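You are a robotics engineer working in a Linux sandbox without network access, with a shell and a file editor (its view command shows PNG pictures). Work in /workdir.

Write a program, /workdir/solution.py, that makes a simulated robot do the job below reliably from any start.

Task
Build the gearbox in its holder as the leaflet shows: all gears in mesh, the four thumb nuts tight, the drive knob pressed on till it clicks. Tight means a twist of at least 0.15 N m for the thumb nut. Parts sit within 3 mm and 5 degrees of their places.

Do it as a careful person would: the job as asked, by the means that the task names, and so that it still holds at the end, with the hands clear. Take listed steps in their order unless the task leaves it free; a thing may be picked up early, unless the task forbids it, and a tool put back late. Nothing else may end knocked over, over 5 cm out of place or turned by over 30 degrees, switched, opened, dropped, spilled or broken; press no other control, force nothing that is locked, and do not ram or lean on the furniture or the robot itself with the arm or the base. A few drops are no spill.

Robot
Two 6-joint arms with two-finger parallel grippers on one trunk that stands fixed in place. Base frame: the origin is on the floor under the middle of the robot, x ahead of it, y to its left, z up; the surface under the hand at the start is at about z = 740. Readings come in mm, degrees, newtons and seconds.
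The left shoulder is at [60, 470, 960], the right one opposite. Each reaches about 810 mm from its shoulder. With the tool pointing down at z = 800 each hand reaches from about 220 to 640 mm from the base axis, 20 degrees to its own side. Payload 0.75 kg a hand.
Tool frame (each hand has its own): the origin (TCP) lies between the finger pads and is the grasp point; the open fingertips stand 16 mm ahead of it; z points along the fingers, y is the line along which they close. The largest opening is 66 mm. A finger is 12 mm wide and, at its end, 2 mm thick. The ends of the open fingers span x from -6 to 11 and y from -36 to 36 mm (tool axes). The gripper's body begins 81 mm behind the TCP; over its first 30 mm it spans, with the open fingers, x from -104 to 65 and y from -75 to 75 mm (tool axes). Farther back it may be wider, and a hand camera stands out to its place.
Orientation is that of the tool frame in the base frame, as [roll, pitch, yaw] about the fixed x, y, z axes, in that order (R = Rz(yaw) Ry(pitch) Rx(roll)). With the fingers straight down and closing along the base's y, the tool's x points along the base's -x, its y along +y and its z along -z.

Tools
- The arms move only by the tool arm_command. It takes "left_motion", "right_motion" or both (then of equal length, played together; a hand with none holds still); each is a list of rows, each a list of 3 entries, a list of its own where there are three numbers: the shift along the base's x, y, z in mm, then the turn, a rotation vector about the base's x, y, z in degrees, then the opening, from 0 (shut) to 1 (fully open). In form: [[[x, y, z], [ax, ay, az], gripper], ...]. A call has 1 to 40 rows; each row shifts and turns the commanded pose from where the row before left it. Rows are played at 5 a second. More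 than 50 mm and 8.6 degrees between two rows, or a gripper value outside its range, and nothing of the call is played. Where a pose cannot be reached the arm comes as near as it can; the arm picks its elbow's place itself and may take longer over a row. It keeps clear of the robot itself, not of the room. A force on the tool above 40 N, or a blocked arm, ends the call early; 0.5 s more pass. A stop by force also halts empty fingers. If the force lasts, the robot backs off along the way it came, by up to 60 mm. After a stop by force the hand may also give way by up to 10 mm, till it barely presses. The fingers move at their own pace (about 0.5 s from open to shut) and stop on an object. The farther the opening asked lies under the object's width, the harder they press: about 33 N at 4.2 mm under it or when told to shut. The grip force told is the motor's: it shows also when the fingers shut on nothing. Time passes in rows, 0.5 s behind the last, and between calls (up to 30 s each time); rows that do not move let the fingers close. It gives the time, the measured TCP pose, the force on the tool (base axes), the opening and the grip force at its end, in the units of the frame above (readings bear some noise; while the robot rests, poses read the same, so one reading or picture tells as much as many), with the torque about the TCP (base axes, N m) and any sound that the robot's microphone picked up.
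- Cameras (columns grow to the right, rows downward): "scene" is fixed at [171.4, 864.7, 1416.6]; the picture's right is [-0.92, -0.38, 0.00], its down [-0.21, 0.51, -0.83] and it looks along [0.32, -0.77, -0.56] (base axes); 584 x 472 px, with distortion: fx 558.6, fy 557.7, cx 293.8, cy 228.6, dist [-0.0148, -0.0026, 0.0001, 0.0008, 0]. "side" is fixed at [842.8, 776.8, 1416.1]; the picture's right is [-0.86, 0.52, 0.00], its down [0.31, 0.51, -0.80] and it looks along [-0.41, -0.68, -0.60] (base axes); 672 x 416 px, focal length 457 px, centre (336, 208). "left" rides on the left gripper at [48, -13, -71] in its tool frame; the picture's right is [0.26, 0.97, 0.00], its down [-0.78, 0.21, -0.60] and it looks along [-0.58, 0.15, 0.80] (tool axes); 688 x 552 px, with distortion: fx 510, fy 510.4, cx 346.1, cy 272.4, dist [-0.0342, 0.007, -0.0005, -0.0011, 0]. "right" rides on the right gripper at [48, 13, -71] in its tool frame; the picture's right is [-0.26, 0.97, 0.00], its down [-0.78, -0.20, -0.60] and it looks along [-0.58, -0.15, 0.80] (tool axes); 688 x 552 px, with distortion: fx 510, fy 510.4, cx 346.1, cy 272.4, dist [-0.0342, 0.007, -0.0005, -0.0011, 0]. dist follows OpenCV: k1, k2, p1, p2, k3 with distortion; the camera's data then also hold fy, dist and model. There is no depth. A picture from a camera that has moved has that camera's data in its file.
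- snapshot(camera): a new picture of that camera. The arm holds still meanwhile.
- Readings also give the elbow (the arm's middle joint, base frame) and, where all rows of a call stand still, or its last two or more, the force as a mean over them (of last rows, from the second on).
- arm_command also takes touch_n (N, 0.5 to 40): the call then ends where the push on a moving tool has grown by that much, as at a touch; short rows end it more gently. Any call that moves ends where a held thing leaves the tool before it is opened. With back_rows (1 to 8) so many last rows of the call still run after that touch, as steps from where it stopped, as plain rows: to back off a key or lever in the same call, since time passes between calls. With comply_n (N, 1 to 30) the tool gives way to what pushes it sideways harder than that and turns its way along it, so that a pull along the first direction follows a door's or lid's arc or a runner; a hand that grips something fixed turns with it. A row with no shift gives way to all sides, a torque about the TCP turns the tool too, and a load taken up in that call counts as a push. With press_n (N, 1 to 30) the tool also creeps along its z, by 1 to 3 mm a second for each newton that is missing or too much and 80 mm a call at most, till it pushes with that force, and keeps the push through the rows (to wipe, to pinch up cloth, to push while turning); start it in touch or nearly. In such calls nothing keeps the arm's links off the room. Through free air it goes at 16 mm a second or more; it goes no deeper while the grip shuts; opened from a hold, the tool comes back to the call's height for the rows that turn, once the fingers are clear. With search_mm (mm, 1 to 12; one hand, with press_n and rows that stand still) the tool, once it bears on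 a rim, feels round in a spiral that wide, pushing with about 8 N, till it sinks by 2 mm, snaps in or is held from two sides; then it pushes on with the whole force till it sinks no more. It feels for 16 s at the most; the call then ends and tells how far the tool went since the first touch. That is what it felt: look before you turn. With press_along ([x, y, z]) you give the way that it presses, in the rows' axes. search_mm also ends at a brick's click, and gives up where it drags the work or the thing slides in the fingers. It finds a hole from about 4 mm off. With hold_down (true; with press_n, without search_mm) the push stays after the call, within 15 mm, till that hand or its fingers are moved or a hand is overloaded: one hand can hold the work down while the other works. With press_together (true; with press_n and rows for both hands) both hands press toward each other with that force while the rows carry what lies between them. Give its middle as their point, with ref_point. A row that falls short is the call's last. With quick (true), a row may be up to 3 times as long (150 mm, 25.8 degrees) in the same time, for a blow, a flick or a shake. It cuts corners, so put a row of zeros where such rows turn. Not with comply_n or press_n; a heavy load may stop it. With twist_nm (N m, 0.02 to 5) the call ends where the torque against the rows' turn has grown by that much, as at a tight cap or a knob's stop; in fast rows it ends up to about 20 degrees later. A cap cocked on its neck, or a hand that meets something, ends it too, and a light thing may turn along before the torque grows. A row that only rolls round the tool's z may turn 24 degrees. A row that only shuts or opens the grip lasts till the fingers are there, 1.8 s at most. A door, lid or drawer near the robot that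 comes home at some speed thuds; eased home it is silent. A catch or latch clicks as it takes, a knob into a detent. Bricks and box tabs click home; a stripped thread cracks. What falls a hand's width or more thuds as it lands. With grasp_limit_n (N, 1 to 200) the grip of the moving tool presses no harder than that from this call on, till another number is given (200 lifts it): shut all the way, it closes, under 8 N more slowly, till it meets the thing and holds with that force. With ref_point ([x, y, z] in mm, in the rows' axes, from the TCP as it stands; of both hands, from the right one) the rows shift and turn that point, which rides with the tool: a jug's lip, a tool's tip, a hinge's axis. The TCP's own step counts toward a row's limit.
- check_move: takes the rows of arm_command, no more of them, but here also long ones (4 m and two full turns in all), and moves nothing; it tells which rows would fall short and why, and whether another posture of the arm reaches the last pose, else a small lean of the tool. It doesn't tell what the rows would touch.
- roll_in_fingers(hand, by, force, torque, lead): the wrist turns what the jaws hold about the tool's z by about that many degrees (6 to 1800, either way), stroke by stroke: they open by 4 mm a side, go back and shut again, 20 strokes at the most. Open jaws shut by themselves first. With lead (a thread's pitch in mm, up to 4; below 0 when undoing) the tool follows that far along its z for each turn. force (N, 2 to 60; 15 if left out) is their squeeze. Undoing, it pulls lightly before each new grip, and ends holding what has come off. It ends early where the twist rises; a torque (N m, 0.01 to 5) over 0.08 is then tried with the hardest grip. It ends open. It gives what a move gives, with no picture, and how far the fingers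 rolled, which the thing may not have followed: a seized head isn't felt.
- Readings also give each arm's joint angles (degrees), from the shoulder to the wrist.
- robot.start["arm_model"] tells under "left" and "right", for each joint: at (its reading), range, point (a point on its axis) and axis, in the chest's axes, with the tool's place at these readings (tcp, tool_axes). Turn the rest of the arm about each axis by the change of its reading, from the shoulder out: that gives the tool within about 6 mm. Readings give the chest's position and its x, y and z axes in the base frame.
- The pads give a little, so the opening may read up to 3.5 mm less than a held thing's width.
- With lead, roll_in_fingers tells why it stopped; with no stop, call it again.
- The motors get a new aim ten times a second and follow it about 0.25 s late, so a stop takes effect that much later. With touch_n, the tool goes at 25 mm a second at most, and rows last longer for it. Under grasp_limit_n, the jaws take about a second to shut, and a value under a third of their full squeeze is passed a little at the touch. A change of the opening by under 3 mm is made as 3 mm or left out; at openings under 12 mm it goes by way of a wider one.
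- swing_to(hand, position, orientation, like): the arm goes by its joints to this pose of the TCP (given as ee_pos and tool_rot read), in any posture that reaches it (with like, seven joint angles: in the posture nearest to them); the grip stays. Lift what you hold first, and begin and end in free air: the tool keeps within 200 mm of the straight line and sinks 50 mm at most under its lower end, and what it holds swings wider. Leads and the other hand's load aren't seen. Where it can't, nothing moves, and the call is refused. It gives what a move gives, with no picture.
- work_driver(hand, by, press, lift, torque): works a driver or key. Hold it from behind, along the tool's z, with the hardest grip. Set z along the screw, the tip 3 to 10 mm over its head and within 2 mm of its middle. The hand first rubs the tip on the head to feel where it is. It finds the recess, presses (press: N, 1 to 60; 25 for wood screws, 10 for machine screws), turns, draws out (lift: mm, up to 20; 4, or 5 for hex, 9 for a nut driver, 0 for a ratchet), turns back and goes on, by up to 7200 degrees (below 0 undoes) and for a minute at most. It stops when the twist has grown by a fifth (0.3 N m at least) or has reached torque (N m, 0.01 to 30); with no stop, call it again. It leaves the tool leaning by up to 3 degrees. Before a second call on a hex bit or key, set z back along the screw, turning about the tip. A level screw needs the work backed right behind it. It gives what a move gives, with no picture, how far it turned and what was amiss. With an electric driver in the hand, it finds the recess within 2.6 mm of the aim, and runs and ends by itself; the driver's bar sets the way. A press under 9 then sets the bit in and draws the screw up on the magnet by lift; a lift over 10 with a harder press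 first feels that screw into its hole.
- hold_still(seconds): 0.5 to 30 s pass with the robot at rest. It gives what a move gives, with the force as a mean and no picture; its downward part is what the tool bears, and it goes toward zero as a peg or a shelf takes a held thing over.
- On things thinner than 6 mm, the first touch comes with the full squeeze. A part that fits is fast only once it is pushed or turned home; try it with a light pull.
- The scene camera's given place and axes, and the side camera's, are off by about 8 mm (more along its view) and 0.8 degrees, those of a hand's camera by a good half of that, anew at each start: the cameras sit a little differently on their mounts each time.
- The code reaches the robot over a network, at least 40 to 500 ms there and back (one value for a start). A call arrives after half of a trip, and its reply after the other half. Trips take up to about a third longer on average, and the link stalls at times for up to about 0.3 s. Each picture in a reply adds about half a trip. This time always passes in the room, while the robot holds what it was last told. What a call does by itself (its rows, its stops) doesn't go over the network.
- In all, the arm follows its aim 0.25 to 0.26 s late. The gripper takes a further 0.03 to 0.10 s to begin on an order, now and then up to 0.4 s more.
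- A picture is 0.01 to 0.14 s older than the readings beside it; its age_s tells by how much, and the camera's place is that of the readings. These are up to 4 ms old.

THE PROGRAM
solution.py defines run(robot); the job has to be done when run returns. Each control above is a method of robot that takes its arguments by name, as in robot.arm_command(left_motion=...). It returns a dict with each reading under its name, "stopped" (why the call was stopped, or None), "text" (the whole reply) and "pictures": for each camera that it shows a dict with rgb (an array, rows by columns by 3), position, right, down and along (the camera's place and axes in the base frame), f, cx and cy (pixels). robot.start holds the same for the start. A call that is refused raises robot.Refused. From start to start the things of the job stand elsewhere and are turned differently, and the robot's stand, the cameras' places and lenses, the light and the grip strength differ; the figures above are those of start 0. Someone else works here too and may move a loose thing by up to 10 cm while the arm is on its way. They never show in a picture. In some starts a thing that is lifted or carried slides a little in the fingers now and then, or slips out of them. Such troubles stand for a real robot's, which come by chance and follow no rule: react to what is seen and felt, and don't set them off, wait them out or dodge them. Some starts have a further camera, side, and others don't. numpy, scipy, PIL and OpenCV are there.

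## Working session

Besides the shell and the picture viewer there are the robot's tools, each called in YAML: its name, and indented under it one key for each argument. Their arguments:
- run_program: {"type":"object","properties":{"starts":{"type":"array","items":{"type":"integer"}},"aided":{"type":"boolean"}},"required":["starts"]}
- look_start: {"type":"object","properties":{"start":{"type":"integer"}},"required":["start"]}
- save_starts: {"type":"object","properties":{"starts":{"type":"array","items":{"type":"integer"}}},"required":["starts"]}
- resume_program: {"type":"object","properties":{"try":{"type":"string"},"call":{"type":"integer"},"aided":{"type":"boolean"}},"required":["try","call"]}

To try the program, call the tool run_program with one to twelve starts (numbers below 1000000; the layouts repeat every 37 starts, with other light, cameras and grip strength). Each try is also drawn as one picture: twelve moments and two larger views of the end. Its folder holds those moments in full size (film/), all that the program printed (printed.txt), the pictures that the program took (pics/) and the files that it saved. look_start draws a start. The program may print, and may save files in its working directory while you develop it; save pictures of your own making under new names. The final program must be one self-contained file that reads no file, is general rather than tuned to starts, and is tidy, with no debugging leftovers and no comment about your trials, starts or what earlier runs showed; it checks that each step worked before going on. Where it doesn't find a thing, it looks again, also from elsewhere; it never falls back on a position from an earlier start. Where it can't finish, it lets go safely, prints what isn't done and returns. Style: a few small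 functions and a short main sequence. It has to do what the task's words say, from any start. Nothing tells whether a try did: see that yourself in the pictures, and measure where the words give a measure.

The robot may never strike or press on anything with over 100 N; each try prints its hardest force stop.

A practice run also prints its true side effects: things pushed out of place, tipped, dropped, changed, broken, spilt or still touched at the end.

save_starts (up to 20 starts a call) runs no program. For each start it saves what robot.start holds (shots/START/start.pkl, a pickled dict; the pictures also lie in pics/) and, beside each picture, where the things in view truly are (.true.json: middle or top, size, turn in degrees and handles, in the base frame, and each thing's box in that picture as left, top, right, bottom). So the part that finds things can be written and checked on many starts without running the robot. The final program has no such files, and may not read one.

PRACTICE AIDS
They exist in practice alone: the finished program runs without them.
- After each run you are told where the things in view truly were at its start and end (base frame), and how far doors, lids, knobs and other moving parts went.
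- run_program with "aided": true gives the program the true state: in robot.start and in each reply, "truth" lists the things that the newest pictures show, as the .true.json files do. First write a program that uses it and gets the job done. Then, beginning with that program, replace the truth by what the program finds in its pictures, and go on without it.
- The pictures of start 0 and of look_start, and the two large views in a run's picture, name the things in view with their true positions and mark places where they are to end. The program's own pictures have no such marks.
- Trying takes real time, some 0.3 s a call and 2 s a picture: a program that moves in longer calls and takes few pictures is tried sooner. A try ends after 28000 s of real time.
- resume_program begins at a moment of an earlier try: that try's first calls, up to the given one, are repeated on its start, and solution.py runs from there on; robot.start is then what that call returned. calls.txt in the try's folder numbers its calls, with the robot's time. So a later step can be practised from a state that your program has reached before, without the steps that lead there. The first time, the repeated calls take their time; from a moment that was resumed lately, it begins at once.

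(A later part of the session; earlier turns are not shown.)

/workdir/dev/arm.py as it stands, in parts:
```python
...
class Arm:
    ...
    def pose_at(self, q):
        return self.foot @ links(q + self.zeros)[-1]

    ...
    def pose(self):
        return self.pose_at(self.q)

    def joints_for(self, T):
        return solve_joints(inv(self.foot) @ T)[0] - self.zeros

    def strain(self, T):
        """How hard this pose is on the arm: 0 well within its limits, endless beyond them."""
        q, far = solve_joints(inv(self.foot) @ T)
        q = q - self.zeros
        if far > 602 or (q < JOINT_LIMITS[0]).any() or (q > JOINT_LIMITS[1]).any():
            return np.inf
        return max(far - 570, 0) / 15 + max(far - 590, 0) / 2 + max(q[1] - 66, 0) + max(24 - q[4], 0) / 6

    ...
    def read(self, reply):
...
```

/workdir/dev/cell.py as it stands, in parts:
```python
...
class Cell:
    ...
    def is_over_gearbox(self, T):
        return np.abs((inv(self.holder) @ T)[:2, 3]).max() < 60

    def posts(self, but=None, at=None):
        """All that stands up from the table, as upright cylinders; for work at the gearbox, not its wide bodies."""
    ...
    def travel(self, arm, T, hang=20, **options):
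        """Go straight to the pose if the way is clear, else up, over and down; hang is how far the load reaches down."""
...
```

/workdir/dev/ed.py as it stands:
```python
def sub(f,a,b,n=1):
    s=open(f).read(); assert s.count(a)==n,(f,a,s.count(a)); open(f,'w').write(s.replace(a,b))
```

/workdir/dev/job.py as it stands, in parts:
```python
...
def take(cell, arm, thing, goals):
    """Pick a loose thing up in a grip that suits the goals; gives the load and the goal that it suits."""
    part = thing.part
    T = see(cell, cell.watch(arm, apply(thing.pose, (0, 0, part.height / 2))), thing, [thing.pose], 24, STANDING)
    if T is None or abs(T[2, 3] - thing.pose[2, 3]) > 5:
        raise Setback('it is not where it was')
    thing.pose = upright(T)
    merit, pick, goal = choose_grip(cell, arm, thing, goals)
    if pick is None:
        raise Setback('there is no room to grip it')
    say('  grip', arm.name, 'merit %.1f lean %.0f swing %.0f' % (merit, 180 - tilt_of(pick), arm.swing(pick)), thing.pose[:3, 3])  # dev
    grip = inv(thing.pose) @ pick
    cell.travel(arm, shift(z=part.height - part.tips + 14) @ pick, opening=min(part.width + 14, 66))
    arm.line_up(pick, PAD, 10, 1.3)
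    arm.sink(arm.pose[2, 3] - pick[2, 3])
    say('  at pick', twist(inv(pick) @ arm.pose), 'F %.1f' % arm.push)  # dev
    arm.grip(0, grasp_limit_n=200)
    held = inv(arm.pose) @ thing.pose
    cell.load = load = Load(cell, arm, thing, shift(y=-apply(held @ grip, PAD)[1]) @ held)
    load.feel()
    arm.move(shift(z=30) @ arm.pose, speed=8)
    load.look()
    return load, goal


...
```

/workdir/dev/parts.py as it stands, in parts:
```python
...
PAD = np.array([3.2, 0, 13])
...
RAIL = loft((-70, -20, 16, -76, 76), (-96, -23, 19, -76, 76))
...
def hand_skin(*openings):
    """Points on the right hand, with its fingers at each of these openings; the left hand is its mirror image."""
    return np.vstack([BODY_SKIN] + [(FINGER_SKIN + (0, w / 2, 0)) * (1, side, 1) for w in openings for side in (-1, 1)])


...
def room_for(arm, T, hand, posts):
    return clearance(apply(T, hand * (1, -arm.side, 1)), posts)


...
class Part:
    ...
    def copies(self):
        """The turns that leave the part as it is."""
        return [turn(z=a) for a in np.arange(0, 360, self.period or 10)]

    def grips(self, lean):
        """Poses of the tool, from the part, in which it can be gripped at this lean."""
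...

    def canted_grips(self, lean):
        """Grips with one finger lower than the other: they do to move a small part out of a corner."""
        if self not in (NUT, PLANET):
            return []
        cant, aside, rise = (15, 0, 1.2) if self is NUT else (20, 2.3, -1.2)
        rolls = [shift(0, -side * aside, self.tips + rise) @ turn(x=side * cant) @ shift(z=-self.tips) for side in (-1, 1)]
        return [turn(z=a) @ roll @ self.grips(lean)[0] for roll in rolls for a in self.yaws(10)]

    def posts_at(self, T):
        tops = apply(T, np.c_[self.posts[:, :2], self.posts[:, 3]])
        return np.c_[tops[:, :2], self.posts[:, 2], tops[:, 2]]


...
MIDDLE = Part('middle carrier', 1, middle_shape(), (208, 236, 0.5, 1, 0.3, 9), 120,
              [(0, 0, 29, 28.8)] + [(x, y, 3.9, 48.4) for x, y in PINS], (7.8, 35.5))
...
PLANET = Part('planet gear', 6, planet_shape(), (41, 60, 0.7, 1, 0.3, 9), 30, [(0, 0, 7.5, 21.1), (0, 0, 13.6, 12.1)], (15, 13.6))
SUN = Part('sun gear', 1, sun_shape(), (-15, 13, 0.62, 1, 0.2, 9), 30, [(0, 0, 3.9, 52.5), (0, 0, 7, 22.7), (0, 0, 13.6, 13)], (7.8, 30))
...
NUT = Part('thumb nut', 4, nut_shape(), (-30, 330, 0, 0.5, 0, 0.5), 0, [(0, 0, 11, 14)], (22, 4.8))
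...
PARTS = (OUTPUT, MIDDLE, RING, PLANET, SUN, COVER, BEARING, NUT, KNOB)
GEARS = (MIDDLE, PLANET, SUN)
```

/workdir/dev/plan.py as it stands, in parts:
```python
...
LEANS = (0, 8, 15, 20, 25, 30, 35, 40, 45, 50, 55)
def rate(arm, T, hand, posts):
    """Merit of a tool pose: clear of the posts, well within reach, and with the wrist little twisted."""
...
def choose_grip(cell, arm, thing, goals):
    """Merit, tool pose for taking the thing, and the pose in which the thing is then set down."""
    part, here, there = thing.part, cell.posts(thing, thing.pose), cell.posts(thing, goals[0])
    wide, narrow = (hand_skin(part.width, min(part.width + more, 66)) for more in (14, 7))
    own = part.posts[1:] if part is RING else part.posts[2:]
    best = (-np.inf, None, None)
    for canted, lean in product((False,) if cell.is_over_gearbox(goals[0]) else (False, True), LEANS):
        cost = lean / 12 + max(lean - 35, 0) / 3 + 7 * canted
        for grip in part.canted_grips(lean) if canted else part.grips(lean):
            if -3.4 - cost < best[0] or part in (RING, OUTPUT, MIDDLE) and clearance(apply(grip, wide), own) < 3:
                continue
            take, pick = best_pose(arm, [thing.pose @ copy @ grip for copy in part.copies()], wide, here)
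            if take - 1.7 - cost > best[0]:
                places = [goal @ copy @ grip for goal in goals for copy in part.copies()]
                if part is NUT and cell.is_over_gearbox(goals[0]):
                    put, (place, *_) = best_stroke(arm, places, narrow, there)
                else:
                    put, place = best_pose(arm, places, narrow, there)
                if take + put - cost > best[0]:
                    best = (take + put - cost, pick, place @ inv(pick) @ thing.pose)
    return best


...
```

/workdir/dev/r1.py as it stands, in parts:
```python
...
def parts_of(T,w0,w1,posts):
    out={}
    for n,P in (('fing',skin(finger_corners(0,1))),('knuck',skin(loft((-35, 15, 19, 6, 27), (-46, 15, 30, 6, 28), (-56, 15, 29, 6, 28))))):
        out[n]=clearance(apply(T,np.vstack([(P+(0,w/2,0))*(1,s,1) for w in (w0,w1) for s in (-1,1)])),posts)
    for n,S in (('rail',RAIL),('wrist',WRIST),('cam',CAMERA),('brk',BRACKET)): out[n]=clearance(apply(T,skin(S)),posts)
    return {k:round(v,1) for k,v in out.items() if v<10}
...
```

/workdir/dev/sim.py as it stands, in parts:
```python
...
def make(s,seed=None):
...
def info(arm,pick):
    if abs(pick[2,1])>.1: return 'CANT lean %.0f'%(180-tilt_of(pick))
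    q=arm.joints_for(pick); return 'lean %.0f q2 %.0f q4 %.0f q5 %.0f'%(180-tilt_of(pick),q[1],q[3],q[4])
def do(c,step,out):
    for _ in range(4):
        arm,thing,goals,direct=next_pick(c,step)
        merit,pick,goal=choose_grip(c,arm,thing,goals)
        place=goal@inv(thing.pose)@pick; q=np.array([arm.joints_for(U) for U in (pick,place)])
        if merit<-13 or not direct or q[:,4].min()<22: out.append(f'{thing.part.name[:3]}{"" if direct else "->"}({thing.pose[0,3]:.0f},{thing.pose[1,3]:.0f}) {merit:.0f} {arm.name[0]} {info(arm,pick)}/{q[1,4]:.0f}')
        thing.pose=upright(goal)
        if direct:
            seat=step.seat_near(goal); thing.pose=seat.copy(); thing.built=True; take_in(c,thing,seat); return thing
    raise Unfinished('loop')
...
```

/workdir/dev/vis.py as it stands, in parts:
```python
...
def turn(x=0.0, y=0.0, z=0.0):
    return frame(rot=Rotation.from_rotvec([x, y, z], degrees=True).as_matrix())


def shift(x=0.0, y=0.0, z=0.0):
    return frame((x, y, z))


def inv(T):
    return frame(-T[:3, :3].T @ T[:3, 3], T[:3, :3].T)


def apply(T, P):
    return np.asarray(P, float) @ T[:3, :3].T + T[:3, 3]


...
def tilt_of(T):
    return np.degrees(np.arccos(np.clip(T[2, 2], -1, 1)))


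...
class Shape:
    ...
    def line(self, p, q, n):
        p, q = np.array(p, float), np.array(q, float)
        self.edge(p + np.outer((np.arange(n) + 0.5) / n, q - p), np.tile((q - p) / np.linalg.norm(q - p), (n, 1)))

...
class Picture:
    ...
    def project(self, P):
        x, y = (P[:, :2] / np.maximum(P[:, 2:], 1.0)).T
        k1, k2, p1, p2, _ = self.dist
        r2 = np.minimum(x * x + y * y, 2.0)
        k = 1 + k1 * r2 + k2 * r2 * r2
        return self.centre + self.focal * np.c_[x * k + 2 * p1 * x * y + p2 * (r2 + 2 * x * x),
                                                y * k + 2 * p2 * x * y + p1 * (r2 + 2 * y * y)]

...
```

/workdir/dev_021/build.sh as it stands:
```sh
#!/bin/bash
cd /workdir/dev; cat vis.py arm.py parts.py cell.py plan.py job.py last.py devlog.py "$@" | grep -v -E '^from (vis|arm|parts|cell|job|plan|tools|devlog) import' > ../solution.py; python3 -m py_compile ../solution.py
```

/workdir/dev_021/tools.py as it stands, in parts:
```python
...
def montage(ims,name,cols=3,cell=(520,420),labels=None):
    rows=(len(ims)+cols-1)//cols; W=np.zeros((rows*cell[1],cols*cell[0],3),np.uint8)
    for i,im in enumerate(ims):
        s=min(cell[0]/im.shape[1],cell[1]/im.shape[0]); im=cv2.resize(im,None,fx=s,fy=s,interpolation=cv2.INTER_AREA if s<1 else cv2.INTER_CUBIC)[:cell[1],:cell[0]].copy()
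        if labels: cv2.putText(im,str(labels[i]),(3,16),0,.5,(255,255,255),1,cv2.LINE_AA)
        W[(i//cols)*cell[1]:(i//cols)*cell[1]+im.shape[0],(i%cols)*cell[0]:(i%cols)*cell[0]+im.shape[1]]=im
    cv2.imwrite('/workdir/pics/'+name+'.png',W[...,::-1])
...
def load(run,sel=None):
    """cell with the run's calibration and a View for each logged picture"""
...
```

```bash
cd /workdir/dev; cat > r5.py <<'E'
import sys; A=sys.argv[1:]; sys.argv=sys.argv[:1]
exec(open('r1.py').read().split("if __name__=='__main__':\n for")[0])
for s,xy in eval(A[0]):
    c=make(s); th=min(c.things,key=lambda t:np.linalg.norm(t.pose[:2,3]-xy)); p=th.part; posts=c.posts(th,th.pose)
    print('layout',s,c.holder[:2,3],p.name,th.pose[:2,3])
    most=(66-p.width)/2-4.5
    for off,cant in ((10,0),(most,0),(most,8)):
        best=[]
        hand=hand_skin(p.width,p.width+14,p.width+9+2*off)
        for arm in c.arms:
            for lean in range(20,61,5):
                for side,cs in product((-1,1),(-1,1) if cant else (0,)):
                    gg=shift(0, side*off, p.tips+cant/4) @ turn(x=cs * cant) @ shift(z=-p.tips)@p.grips(lean)[0]
                    for a in range(0,360,5):
                        T=shift(*th.pose[:3,3])@turn(z=a)@gg; m=rate(arm,T,hand,posts)
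                        if m>-np.inf: best.append((m,arm,T,lean,(side*off,cs*cant),a,room_for(arm,T,hand,posts)))
        best.sort(key=lambda b:-b[0])
        for m,arm,T,lean,tilt,a,cl in best[:2]: print('  ','%.1f'%m,arm.name,'lean',lean,'off',tilt,'head',a,arm.joints_for(T).round(),'strain %.1f room %.1f'%(arm.strain(T),cl),len(best))
        if not best: print('  ',off,cant,'none')
E
(python3 r5.py "[(16,(642,86)),(3,(583,30)),(28,(580,41))]" > o1.txt &  python3 r5.py "[(36,(642,38)),(31,(654,50))]" > o2.txt; wait; cat o1.txt o2.txt | sed 's/np.float64//g')
```

```text
layout 16 [530. 100.] thumb nut [642.  86.]
   -20.8 left lean 35 off (10, 0) head 310 [-29.  68.  39. -18.  41.  31.] strain 3.5 room 1.4 2
   -22.1 left lean 40 off (10, 0) head 310 [-29.  65.  48. -26.  32.  40.] strain 0.3 room 1.1 2
   -11.2 left lean 40 off (17.5, 0) head 310 [-28.  66.  46. -26.  33.  40.] strain 0.5 room 2.3 3
   -20.9 left lean 40 off (17.5, 0) head 315 [-29.  64.  49. -21.  29.  31.] strain 0.2 room 1.2 3
   -6.1 left lean 40 off (17.5, -8) head 320 [-28.  64.  49. -28.  31.  29.] strain 0.2 room 4.3 7
   -6.8 left lean 40 off (17.5, -8) head 315 [-27.  66.  45. -31.  35.  36.] strain 1.0 room 4.1 7
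layout 3 [480.  50.] thumb nut [583.  30.]
   -8.2 left lean 35 off (10, 0) head 300 [-35.  65.  46. -23.  39.  39.] strain 0.5 room 3.3 2
   -9.7 right lean 55 off (-10, 0) head 60 [ 38.  68.  51.  65.  20. -77.] strain 2.4 room 3.3 2
   -8.4 left lean 35 off (17.5, 0) head 305 [-35.  64.  48. -19.  36.  32.] strain 0.4 room 3.2 4
   -8.4 left lean 35 off (17.5, 0) head 300 [-34.  66.  44. -23.  40.  39.] strain 0.7 room 3.4 4
   -4.2 left lean 35 off (17.5, -8) head 310 [-34.  65.  46. -25.  39.  29.] strain 0.5 room 7.4 7
   -5.9 left lean 35 off (17.5, -8) head 305 [-33.  67.  42. -28.  44.  35.] strain 1.8 room 5.9 7
layout 28 [480.  50.] thumb nut [580.  41.]
   -15.7 left lean 30 off (10, 0) head 305 [-36.  64.  46. -14.  42.  27.] strain 0.6 room 1.7 1
   -9.6 left lean 30 off (17.5, 0) head 310 [-36.  64.  47. -11.  41.  20.] strain 0.5 room 2.8 3
   -11.1 left lean 30 off (17.5, 0) head 305 [-35.  65.  44. -14.  43.  28.] strain 0.7 room 2.5 3
   -5.1 left lean 30 off (17.5, -8) head 315 [-34.  64.  46. -18.  43.  19.] strain 0.5 room 6.0 8
   -6.6 left lean 30 off (17.5, -8) head 310 [-33.  66.  42. -21.  47.  25.] strain 0.9 room 6.0 8
layout 36 [530.  50.] planet gear [642.  38.]
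   10 0 none
   21.0 0 none
   21.0 8 none
layout 31 [530. 100.] planet gear [654.  50.]
   10 0 none
   21.0 0 none
   -9.3 left lean 40 off (21.0, -8) head 345 [-36.  68.  40.  14.  33. -32.] strain 3.1 room 3.9 3
   -9.9 left lean 40 off (21.0, -8) head 340 [-34.  68.  40.   6.  32. -22.] strain 3.2 room 3.6 3
```

```bash
cd /workdir/dev; cat > r6.py <<'E'
import sys; A=sys.argv[1:]; sys.argv=sys.argv[:1]
exec(open('r1.py').read().split("if __name__=='__main__':\n for")[0])
s,xy=36,(642,38)
c=make(s); th=min(c.things,key=lambda t:np.linalg.norm(t.pose[:2,3]-xy)); p=th.part; posts=c.posts(th,th.pose)
c.things=[t for t in c.things if t is th or np.linalg.norm(t.pose[:2,3]-xy)>100]; posts=c.posts(th,th.pose)
for off,cant,rise in eval(A[0]):
    best=[]
    hand=hand_skin(p.width,p.width+14,min(66,p.width+9+2*off))
    for arm in c.arms:
        for lean in np.arange(15,66,2.5):
            for side,cs in product((-1,1),(-1,1) if cant else (0,)):
                gg=shift(0, side*off, p.tips+rise) @ turn(x=cs * cant) @ shift(z=-p.tips)@p.grips(lean)[0]
                for a in np.r_[260:400:2.5] if arm.name=='left' else np.r_[-40:100:2.5]:
                    T=shift(*th.pose[:3,3])@turn(z=a)@gg
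                    if arm.strain(T)<np.inf: best.append((room_for(arm,T,hand,posts),arm,T,lean,(side*off,cs*cant),a))
    best.sort(key=lambda b:-b[0])
    for m,arm,T,lean,tilt,a in best[:2]: print('  ','%.1f'%m,arm.name,'lean',lean,'off',tilt,'head',a,arm.joints_for(T).round(1),'strain %.1f'%(arm.strain(T)),parts_of(T@np.diag([1,-arm.side,1,1]),p.width,60,posts))
E
(python3 r6.py "[(0,0,0),(21,0,0),(21,8,2),(21,15,0)]" > o1.txt &  python3 r6.py "[(21,25,0),(10,25,0),(0,25,0),(0,35,0)]" > o2.txt; wait; cat o1.txt o2.txt | sed 's/np.float64//g')
```

```text
   -0.9 left lean 42.5 off (0, 0) head 335.0 [-39.3  69.1  38.9  18.5  31.8 -26.6] strain 4.3 {'fing': (-1.2), 'knuck': (-3.0), 'rail': (-0.8), 'wrist': (-0.9), 'cam': (3.6)}
   -0.9 left lean 42.5 off (0, 0) head 335.0 [-39.3  69.1  38.9  18.5  31.8 -26.6] strain 4.3 {'fing': (-1.2), 'knuck': (-3.0), 'rail': (-0.8), 'wrist': (-0.9), 'cam': (3.6)}
   -0.3 left lean 47.5 off (21, 0) head 310.0 [-31.   68.9  41.9 -32.   26.9  42.2] strain 3.9 {'fing': (2.9), 'rail': (-0.3)}
   -0.6 left lean 50.0 off (21, 0) head 310.0 [-30.8  67.9  45.4 -39.6  23.3  49.9] strain 2.6 {'fing': (1.1), 'rail': (-0.6)}
   1.4 left lean 42.5 off (21, -8) head 322.5 [-32.   68.7  39.7 -19.   30.8  15.1] strain 3.8 {'rail': (1.4), 'wrist': (4.3), 'cam': (6.1)}
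   0.4 left lean 42.5 off (21, -8) head 325.0 [-32.6  67.8  41.4 -15.6  29.1  10. ] strain 2.8 {'rail': (1.7), 'wrist': (0.4), 'cam': (2.2)}
   2.0 left lean 42.5 off (21, -15) head 327.5 [-31.3  67.9  42.5 -25.3  28.7  13.2] strain 2.8 {'rail': (2.0), 'wrist': (5.4), 'cam': (2.9)}
   1.7 left lean 42.5 off (21, -15) head 325.0 [-30.7  69.   40.2 -27.9  31.   17.4] strain 4.1 {'rail': (1.7), 'wrist': (9.0), 'cam': (6.8)}
   5.3 left lean 42.5 off (21, -25) head 330.0 [-29.2  68.2  43.9 -41.2  29.1  20.5] strain 3.0 {'rail': (5.3), 'cam': (5.5)}
   3.1 left lean 40.0 off (21, -25) head 332.5 [-29.6  68.5  42.1 -35.6  31.   13.3] strain 3.5 {'rail': (6.7), 'cam': (3.1)}
   0.8 left lean 45.0 off (10, -25) head 325.0 [-29.3  69.1  43.2 -47.5  29.9  29.2] strain 3.9 {'fing': (9.4), 'rail': (0.8), 'wrist': (8.8), 'cam': (1.3)}
   -0.6 left lean 55.0 off (10, -25) head 320.0 [-28.8  67.6  51.8 -78.3  23.9  62.8] strain 1.6 {'fing': (1.6), 'rail': (-0.6), 'cam': (3.1)}
   -1.0 left lean 35.0 off (0, -25) head 345.0 [-33.9  68.8  39.5 -15.9  31.2 -16.3] strain 4.0 {'knuck': (9.3), 'rail': (7.4), 'wrist': (0.2), 'cam': (-1.0)}
   -1.0 left lean 35.0 off (0, -25) head 345.0 [-33.9  68.8  39.5 -15.9  31.2 -16.3] strain 4.0 {'knuck': (9.3), 'rail': (7.4), 'wrist': (0.2), 'cam': (-1.0)}
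   -0.6 left lean 22.5 off (0, -35) head 370.0 [-34.3  68.9  39.1 -12.1  32.2 -43.6] strain 4.1 {'knuck': (6.3), 'rail': (8.0), 'wrist': (-0.6), 'cam': (0.8)}
   -0.6 left lean 22.5 off (0, -35) head 370.0 [-34.3  68.9  39.1 -12.1  32.2 -43.6] strain 4.1 {'knuck': (6.3), 'rail': (8.0), 'wrist': (-0.6), 'cam': (0.8)}
```

```bash
cd /workdir/dev; cat q13.py; cat exp17.py; ls ../runs/022_start0/pics | grep png | tr '\n' ' '
```

```text
exec(open('q12.py').read().split('def make')[0])
def make(r,rt,z0,rc,zc,bore):
    m=Shape(); m.circle(rt,14,n=40); m.circle(r,z0,n=40); m.wall(r,z0,14,n=6); m.tube(min(r,rt),z0,14,bore=bore); m.circle(bore,14,n=26); m.drum(rc,zc,z0,n=24); return m
par=dict(r=11,rt=10.9,z0=4,rc=6.5,zc=0,bore=3.3)
views=[];meta=[]
for run in ('021_start27','021_start2','021_start6','021_start5','021_start3'):
    D=pickle.load(open(f'/workdir/runs/{run}/log.pkl','rb'))
    sel=[i for i,l in enumerate(D['log']) if l['tag']=='see' and abs(l['fits'][0][0]['tubes'][0][2]-11.03)<.01 and l['fits'][0][1][2,3]<125 and 30<l['width']<40]
    c,V,D=load(run,sel)
    for i in sel:
        v=V[i]; W=inv(c.holder)@v.camera@v.log['fits'][0][1]; stud=np.sign(W[:2,3])*35.355
        if W[2,3]<78.6 and W[2,3]>70:
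            T=inv(v.camera)@c.holder@shift(*stud,W[2,3]+.6); tool=v.arm.pose_at(v.q)
            views.append([v,T,[v.fingers]]); meta.append((run[9:],i,round(180-tilt_of(tool)),T.copy(),tool))
print(len(views))
for free in (['r','rt','z0','bore'],):
  for it in range(3):
    for v,m in zip(views,meta): v[1]=m[3]@shift(z=(inv(m[3])@v[1])[2,3])
    sh=make(**par)
    # scale from the lateral offset along the line of sight
    out=[]
    for v,m in zip(views,meta):
        T,share,_=v[0].fit(sh,v[1],(3,3,3,.3,.3,.3),v[2],(6,4,3,2,2)); v[1]=T
        eye=inv(m[3])[:3,3]; u=-eye[:2]/np.linalg.norm(eye[:2]); d=(inv(m[3])@T)[:3,3]
        out.append((m[2],d[:2]@u,d[0]*-u[1]+d[1]*u[0],np.linalg.norm(eye[:2]),share))
    out=np.array(out); k=np.median(out[:,1]/out[:,3]); print('scale err',k)
    for lean in np.unique(out[:,0]//5*5): o=out[out[:,0]//5*5==lean]; print('  ',lean,len(o),o.mean(0),o.std(0)[1:3])
    par=fitshape(make,par,free,views,(3,2,2),spread=(.02,.02,.02,.3,.3,.3))
    par={n:x*(1-k) if n in('r','rt','bore') else 14-(14-x)*(1-k) if n=='z0' else x for n,x in par.items()}; print(par)
def run(robot):
    robot = Counted(robot); c = Cell(robot); c.holder = np.eye(4); L, R = c.arms
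    out = []
    try:
        P = np.array([420., -80, 900])
        L.move(shift(345, 150, 1000) @ leaning(-50, 40), opening=66)
        for swing, opening in ((0, 36), (-45, 36), (-90, 36), (-135, 66), (45, 36), (90, 36), (135, 66)):
            R.move(shift(*P) @ leaning(R.bearing(P) + swing, 0), opening=opening)
            for T in (shift(330, 130, 1020) @ leaning(-62, 50), ):
                L.move(T, opening=66); View(L); LOG[-1]['other'] = (R.q.copy(), R.width)
            for cam in ('scene', 'side'):
                try: out.append((robot.snapshot(camera=cam)['pictures'][cam], R.q.copy(), R.width))
                except robot.Refused: pass
    finally: dump(c, fixed=out)
000_left.png 000_right.png 000_scene.png 000_side.png 007_left.png 008_scene.png 009_side.png 012_left.png 013_scene.png 014_side.png 017_left.png 018_scene.png 019_side.png 022_left.png 023_scene.png 024_side.png 028_left.png 029_scene.png 030_side.png 033_left.png 034_scene.png 035_side.png 038_left.png 039_scene.png 040_side.png 
```

```bash
cd /workdir/dev; cat > r7.py <<'E'
from tools import *
import parts as PP
c,V,D=load('022_start0'); R=c.arms[1]
ims=[]
for v in V[:6]:
    q,w=v.log['other']; T=inv(v.camera)@R.pose_at(q)
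    im=cv2.resize(np.clip(255*(v.rgb/255.)**.55,0,255).astype(np.uint8),None,fx=2,fy=2,interpolation=cv2.INTER_CUBIC)
    C=PP.RAIL.reshape(-1,4,3)[:,[0,1,3,2]]; uv=(v.project(apply(T,C.reshape(-1,3)))*2).reshape(-1,4,2).astype(np.int32)
    cv2.polylines(im,list(uv),True,(0,255,0),1)
    for k in range(4): cv2.line(im,tuple(uv[0,k]),tuple(uv[1,k]),(0,255,0),1)
    m=uv.reshape(-1,2).mean(0).astype(int); im=im[max(m[1]-250,0):m[1]+200,max(m[0]-280,0):m[0]+280]
    ims.append(np.ascontiguousarray(im[::-1,::-1]))
montage(ims,'a',3,(560,450))
E
python3 r7.py
```

```text
(no output)
```

View /workdir/pics/a.png

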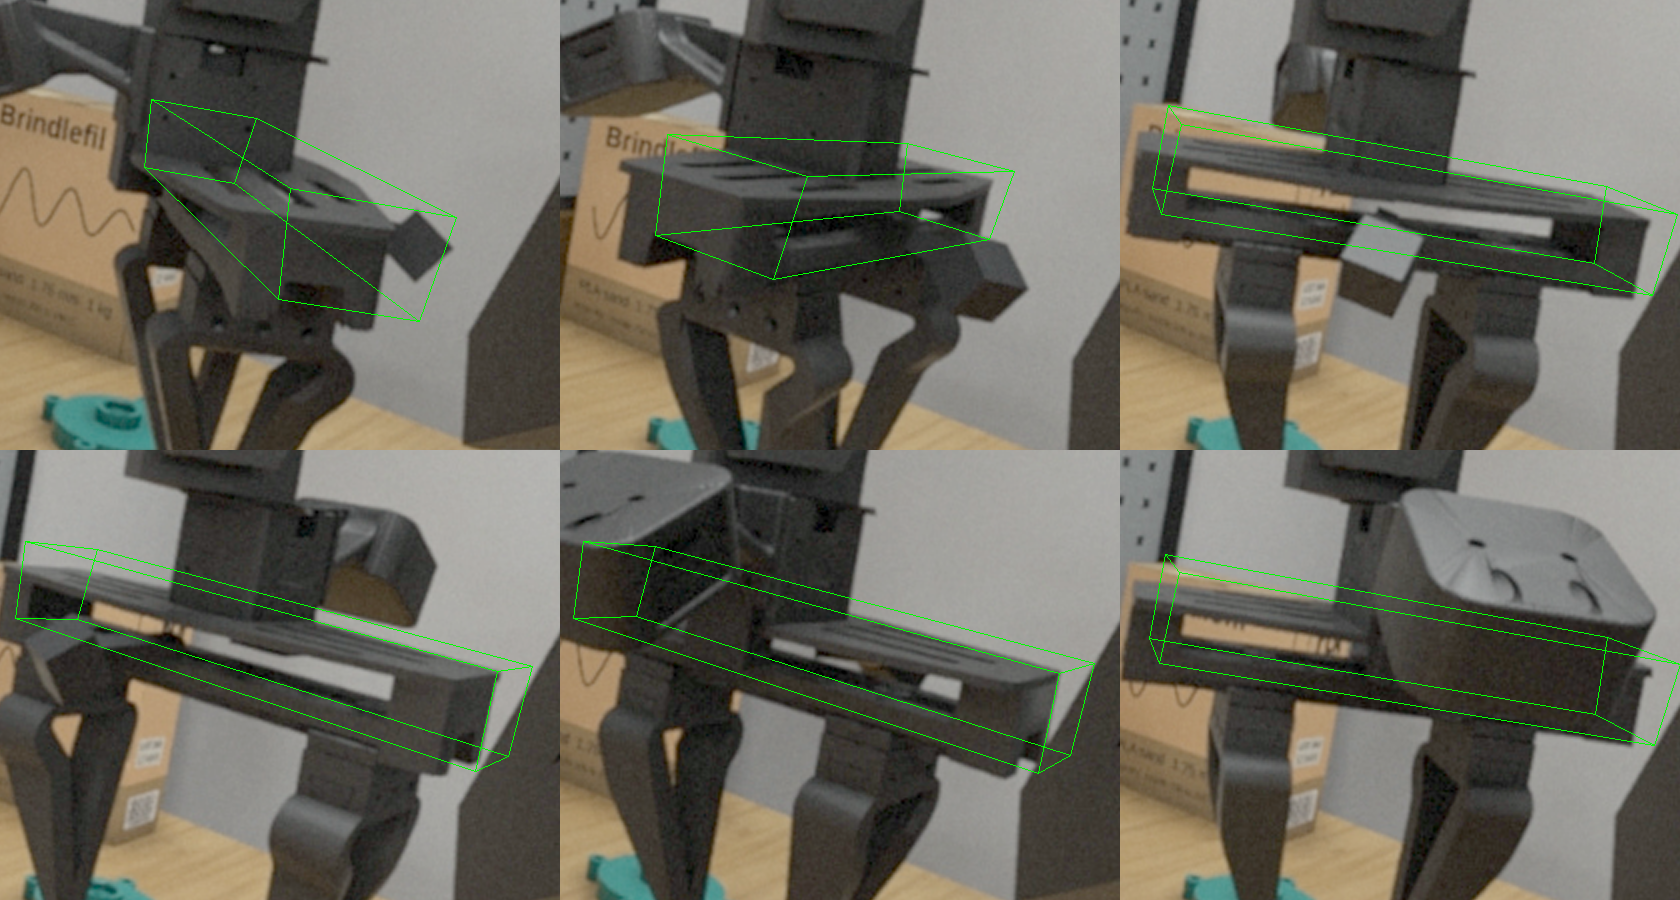

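```bash
cd /workdir/dev; sed -i 's/^s,xy=36,(642,38)/s,xy=eval(A[1])/' r6.py; (for L in "31,(654,50)" "16,(642,86)"; do echo $L; python3 r6.py "[(0,0,0),(10,0,0),(21 if '31' in A[1] else 17.5,0,0),(21 if '31' in A[1] else 17.5,6,0.5)]" "$L"; done > o1.txt & for L in "36,(642,38)" "28,(580,41)"; do echo $L; python3 r6.py "[(10,0,0),(21 if '36' in A[1] else 17.5,0,0),(21 if '36' in A[1] else 17.5,6,0.5),(21 if '36' in A[1] else 17.5,0,2)]" "$L"; done > o2.txt; wait; cat o1.txt o2.txt | sed 's/np.float64//g')
```

```text
31,(654,50)
   -0.4 left lean 47.5 off (0, 0) head 317.5 [-33.3  66.5  46.9 -19.6  20.6  24.7] strain 1.5 {'fing': (-2.3), 'knuck': (3.9), 'rail': (-0.1), 'wrist': (-0.4), 'cam': (6.9)}
   -0.4 left lean 47.5 off (0, 0) head 317.5 [-33.3  66.5  46.9 -19.6  20.6  24.7] strain 1.5 {'fing': (-2.3), 'knuck': (3.9), 'rail': (-0.1), 'wrist': (-0.4), 'cam': (6.9)}
   -0.4 left lean 47.5 off (10, 0) head 317.5 [-32.3  67.   45.8 -20.9  21.4  26.5] strain 2.0 {'fing': (-1.6), 'knuck': (4.0), 'rail': (-0.2), 'wrist': (-0.4), 'cam': (7.1)}
   -0.5 left lean 42.5 off (10, 0) head 325.0 [-34.3  68.8  39.5  -0.9  29.2   1.3] strain 4.0 {'fing': (2.5), 'rail': (-0.5), 'wrist': (8.8), 'cam': (9.8)}
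   3.4 left lean 55.0 off (21, 0) head 307.5 [-28.1  69.1  45.9 -58.9  23.3  71.3] strain 3.8 {'rail': (3.4), 'wrist': (4.1), 'cam': (8.3)}
   3.4 left lean 57.5 off (21, 0) head 307.5 [-27.9  68.8  48.2 -69.6  22.   82. ] strain 3.4 {'rail': (3.4), 'wrist': (4.2), 'cam': (3.4)}
   3.8 left lean 40.0 off (21, -6) head 342.5 [-35.6  68.7  38.6  13.   33.5 -28.6] strain 4.0 {'rail': (3.8), 'wrist': (4.6), 'cam': (8.8)}
   3.4 left lean 57.5 off (21, -6) head 310.0 [-27.4  69.1  47.6 -70.   23.6  76.1] strain 3.5 {'rail': (3.4), 'wrist': (5.0), 'cam': (5.2)}
16,(642,86)
   1.1 left lean 37.5 off (0, 0) head 302.5 [-28.3  67.6  41.5 -27.3  40.4  45.3] strain 2.6 {'fing': (8.1), 'rail': (1.1), 'wrist': (2.4), 'cam': (9.1)}
   1.1 left lean 37.5 off (0, 0) head 302.5 [-28.3  67.6  41.5 -27.3  40.4  45.3] strain 2.6 {'fing': (8.1), 'rail': (1.1), 'wrist': (2.4), 'cam': (9.1)}
   4.0 left lean 37.5 off (10, 0) head 307.5 [-28.4  67.3  42.1 -23.8  38.   38.7] strain 2.2 {'rail': (4.0), 'wrist': (5.1)}
   2.9 left lean 37.5 off (10, 0) head 305.0 [-27.9  68.3  40.1 -25.5  40.2  42.1] strain 3.4 {'rail': (2.9), 'wrist': (8.6)}
   5.4 left lean 37.5 off (17.5, 0) head 310.0 [-28.2  67.3  42.  -21.9  37.3  35.4] strain 2.3 {'rail': (5.4), 'wrist': (8.8)}
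   5.2 left lean 35.0 off (17.5, 0) head 312.5 [-28.9  68.4  38.8 -16.4  40.4  28. ] strain 3.6 {'rail': (9.4), 'wrist': (5.2)}
   7.2 left lean 35.0 off (17.5, -6) head 317.5 [-28.   68.5  38.7 -20.   41.4  23.9] strain 3.7 {'wrist': (7.2), 'cam': (8.5)}
   7.2 left lean 37.5 off (17.5, -6) head 315.0 [-27.4  67.5  41.8 -25.1  38.3  30.8] strain 2.5 {'rail': (7.2), 'wrist': (9.9)}
36,(642,38)
   -0.8 left lean 47.5 off (10, 0) head 310.0 [-32.   67.8  44.3 -32.   25.4  41.8] strain 2.5 {'fing': (3.1), 'rail': (-0.8), 'wrist': (2.3), 'cam': (9.3)}
   -0.9 left lean 57.5 off (-10, 0) head 295.0 [-28.9  68.8  48.1 -71.1  31.7  89.5] strain 3.2 {'fing': (-1.1), 'knuck': (0.4), 'rail': (-0.6), 'wrist': (3.5), 'cam': (4.2)}
   -0.3 left lean 47.5 off (21, 0) head 310.0 [-31.   68.9  41.9 -32.   26.9  42.2] strain 3.9 {'fing': (2.9), 'rail': (-0.3)}
   -0.6 left lean 50.0 off (21, 0) head 310.0 [-30.8  67.9  45.4 -39.6  23.3  49.9] strain 2.6 {'fing': (1.1), 'rail': (-0.6)}
   1.6 left lean 42.5 off (21, -6) head 322.5 [-32.6  68.6  40.  -15.6  30.   13.2] strain 3.7 {'rail': (1.6), 'wrist': (1.7), 'cam': (4.9)}
   -0.4 left lean 55.0 off (21, -6) head 320.0 [-31.9  64.7  55.3 -62.1  11.4  61.4] strain 2.1 {'fing': (1.8), 'rail': (-0.4), 'wrist': (4.2), 'cam': (7.3)}
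   0.4 left lean 42.5 off (21, 0) head 317.5 [-33.1  69.   38.6 -12.4  30.8  17.7] strain 4.3 {'rail': (0.4), 'wrist': (2.2), 'cam': (8.9)}
   -0.3 left lean 47.5 off (21, 0) head 310.0 [-31.   68.7  42.  -31.9  27.   42. ] strain 3.6 {'fing': (2.9), 'rail': (-0.3)}
28,(580,41)
   3.7 left lean 27.5 off (10, 0) head 300.0 [-35.3  67.7  37.5 -14.5  50.4  31.5] strain 3.0 {'fing': (7.8), 'rail': (3.7), 'wrist': (8.0)}
   2.9 left lean 27.5 off (10, 0) head 302.5 [-35.7  66.9  39.1 -13.1  49.   28.2] strain 2.1 {'fing': (9.2), 'rail': (2.9), 'wrist': (5.0)}
   6.2 left lean 27.5 off (17.5, 0) head 305.0 [-35.4  67.1  38.6 -11.9  48.8  25.5] strain 2.4 {'rail': (6.2), 'wrist': (9.3)}
   5.9 left lean 27.5 off (17.5, 0) head 307.5 [-35.7  66.3  40.2 -10.4  47.4  22. ] strain 1.4 {'rail': (5.9), 'wrist': (6.2)}
   9.2 left lean 25.0 off (17.5, -6) head 315.0 [-35.   68.7  34.7 -12.   53.2  13.9] strain 5.8 {'wrist': (9.7), 'cam': (9.2)}
   9.1 left lean 27.5 off (17.5, -6) head 312.5 [-34.5  66.7  39.6 -14.9  48.7  18.9] strain 1.8 {'rail': (9.1)}
   6.2 left lean 27.5 off (17.5, 0) head 305.0 [-35.4  66.9  38.7 -11.9  48.9  25.4] strain 2.1 {'rail': (6.2), 'wrist': (9.3)}
   5.9 left lean 27.5 off (17.5, 0) head 307.5 [-35.7  66.1  40.2 -10.4  47.6  22. ] strain 1.2 {'rail': (5.9), 'wrist': (6.3)}
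```

```bash
cd /workdir/dev; python3 - <<'E'
from ed import sub
s=open('parts.py').read(); a=s.index('    def canted_grips'); b=s.index('    def posts_at')
open('parts.py','w').write(s[:a]+'''    def corner_grips(self, lean):
        """Grips for a small part in a corner: the wide open hand stands to one side of it, and one finger draws it in."""
        aside, tool = (66 - self.width) / 2 - 4.5, shift(z=-self.tips) @ self.grips(lean)[0]
        return [turn(z=a) @ shift(0, side * aside, self.tips + 0.6) @ turn(x=-side * cant) @ tool
                for side in (-1, 1) for cant in (0, 6) for a in np.arange(0, self.period or 10, 2.5)]

'''+s[b:])
sub('parts.py',"GEARS = (MIDDLE, PLANET, SUN)","GEARS, SMALL = (MIDDLE, PLANET, SUN), (PLANET, SUN, NUT)")
sub('plan.py','''    wide, narrow = (hand_skin(part.width, min(part.width + more, 66)) for more in (14, 7))
''','''    wide, narrow = (hand_skin(part.width, min(part.width + more, 66)) for more in (14, 7))
    ways = [(lean, 0, part.grips, wide) for lean in LEANS]
    if part in SMALL and not cell.is_over_gearbox(goals[0]):
        ways += [(lean, 8, part.corner_grips, hand_skin(part.width, 40, 66)) for lean in np.arange(22.5, 58, 2.5)]
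''')
sub('plan.py','''    for canted, lean in product((False,) if cell.is_over_gearbox(goals[0]) else (False, True), LEANS):
        cost = lean / 12 + max(lean - 35, 0) / 3 + 7 * canted
        for grip in part.canted_grips(lean) if canted else part.grips(lean):''','''    for lean, cost, grips, hand in ways:
        cost += lean / 12 + max(lean - 35, 0) / 3
        for grip in grips(lean):''')
sub('plan.py',"for copy in part.copies()], wide, here)","for copy in part.copies()], hand, here)")
sub('job.py','''    grip = inv(thing.pose) @ pick
    cell.travel(arm, shift(z=part.height - part.tips + 14) @ pick, opening=min(part.width + 14, 66))''','''    pads = apply(inv(thing.pose) @ pick, PAD)
    middle = pads * (0, 0, 1) if part in SMALL else pads
    cell.travel(arm, shift(z=part.height - part.tips + 14) @ pick, opening=min(part.width + 14 + 2 * np.linalg.norm(pads - middle), 66))''')
sub('job.py',"shift(y=-apply(held @ grip, PAD)[1]) @ held","shift(y=-apply(held, middle)[1]) @ held")
sub('sim.py',"if abs(pick[2,1])>.1: return 'CANT lean %.0f'%(180-tilt_of(pick))","pass")
sub('sim.py',"""{merit:.0f} {arm.name[0]}""","""{merit:.0f} {"CORNER " if thing.part in SMALL and np.hypot(*apply(inv(thing.pose)@pick,PAD)[:2])>5 else ""}{arm.name[0]}""")
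E
./build.sh; (timeout 560 python3 sim.py "[16,28,24,25,12,13]" > s0.txt & timeout 560 python3 sim.py "[31,3,36,18,22,14]" > s1.txt; wait; cat s0.txt s1.txt)
```

```text
16 [530. 100.] 36s thu->(642,86) -19 CORNER l lean 38 q2 66 q4 -23 q5 36/25 | pla->(321,-298) -4 r lean 8 q2 17 q4 12 q5 24/57 | pla->(599,-265) -4 r lean 8 q2 53 q4 -0 q5 58/57 | cov->(582,-61) -6 r lean 35 q2 55 q4 3 q5 27/31 | bal->(389,-246) -4 r lean 8 q2 25 q4 1 q5 31/55 | dri->(492,-370) -3 r lean 0 q2 36 q4 -0 q5 48/65
28 [480.  50.] 35s thu->(580,41) -18 CORNER l lean 31 q2 64 q4 -17 q5 43/25
24 [480. 300.] 35s pla->(367,-177) -3 r lean 0 q2 33 q4 0 q5 46/67 | pla->(514,-129) -4 r lean 8 q2 51 q4 -1 q5 56/53 | dri(568,-38) -11 l lean 45 q2 65 q4 -12 q5 21/31
25 [480.  50.] 27s pla->(579,55) -14 l lean 50 q2 66 q4 -58 q5 52/27
12 [530. 100.] 71s pla->(542,-325) -3 r lean 0 q2 45 q4 -0 q5 58/62 | pla->(333,-300) -3 r lean 0 q2 20 q4 0 q5 33/62 | bal->(466,-243) -3 r lean 0 q2 38 q4 0 q5 52/64 | thu->(608,0) -15 r lean 45 q2 67 q4 -15 q5 23/24 | dri->(619,-72) -7 r lean 35 q2 62 q4 6 q5 32/25
13 [530. 150.] 28s pla->(508,-114) -4 r lean 8 q2 52 q4 0 q5 57/50 | pla->(696,123) -12 l lean 45 q2 66 q4 -10 q5 23/26 | bal->(419,-162) -3 r lean 0 q2 39 q4 -0 q5 53/63 | dri->(525,-186) -3 r lean 0 q2 53 q4 -0 q5 65/65
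31 [530. 100.] 30s pla->(654,50) -25 CORNER l lean 40 q2 69 q4 14 q5 34/25 | pla->(636,-213) -5 r lean 20 q2 57 q4 2 q5 48/30 | cov->(565,-48) -6 r lean 30 q2 56 q4 3 q5 35/24 | bal->(502,-215) -3 r lean 0 q2 46 q4 -0 q5 59/63
3 [480.  50.] 33s thu->(634,37) -14 l lean 40 q2 69 q4 -3 q5 31/24 | thu->(583,30) -17 CORNER l lean 35 q2 64 q4 -23 q5 38/30
36 [530.  50.] 28s pla->(642,38) -33 CORNER l lean 43 q2 69 q4 -16 q5 30/31 | rin(602,324) -11 l lean 30 q2 39 q4 -28 q5 20/54 | pla->(641,-45) -11 r lean 45 q2 65 q4 4 q5 21/27 | thu->(431,-216) -3 r lean 0 q2 38 q4 0 q5 48/63 | thu->(473,-180) -3 r lean 0 q2 46 q4 0 q5 57/63
18 [480.  50.] 25s thu->(606,35) -12 l lean 35 q2 66 q4 -14 q5 38/27 | pla->(511,-255) -3 r lean 0 q2 44 q4 -0 q5 57/64 | pla->(256,-278) -4 r lean 0 q2 15 q4 -0 q5 28/64
22 [530.  50.] 31s pla->(671,-68) -14 r lean 45 q2 69 q4 -1 q5 25/24 | thu->(619,-41) -9 r lean 40 q2 65 q4 17 q5 29/25 | thu->(510,-250) -3 r lean 0 q2 45 q4 0 q5 56/63
14 [530. 100.] 32s out(313,294) -9 l lean 20 q2 9 q4 48 q5 22/45 | pla->(471,-116) -3 r lean 0 q2 52 q4 0 q5 65/67 | pla->(550,-344) -3 r lean 0 q2 45 q4 0 q5 58/67 | cov->(563,-119) -6 r lean 25 q2 50 q4 -3 q5 35/40 | bal->(395,-252) -3 r lean 0 q2 29 q4 0 q5 43/66 | thu->(684,135) -13 l lean 35 q2 69 q4 5 q5 39/25
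```

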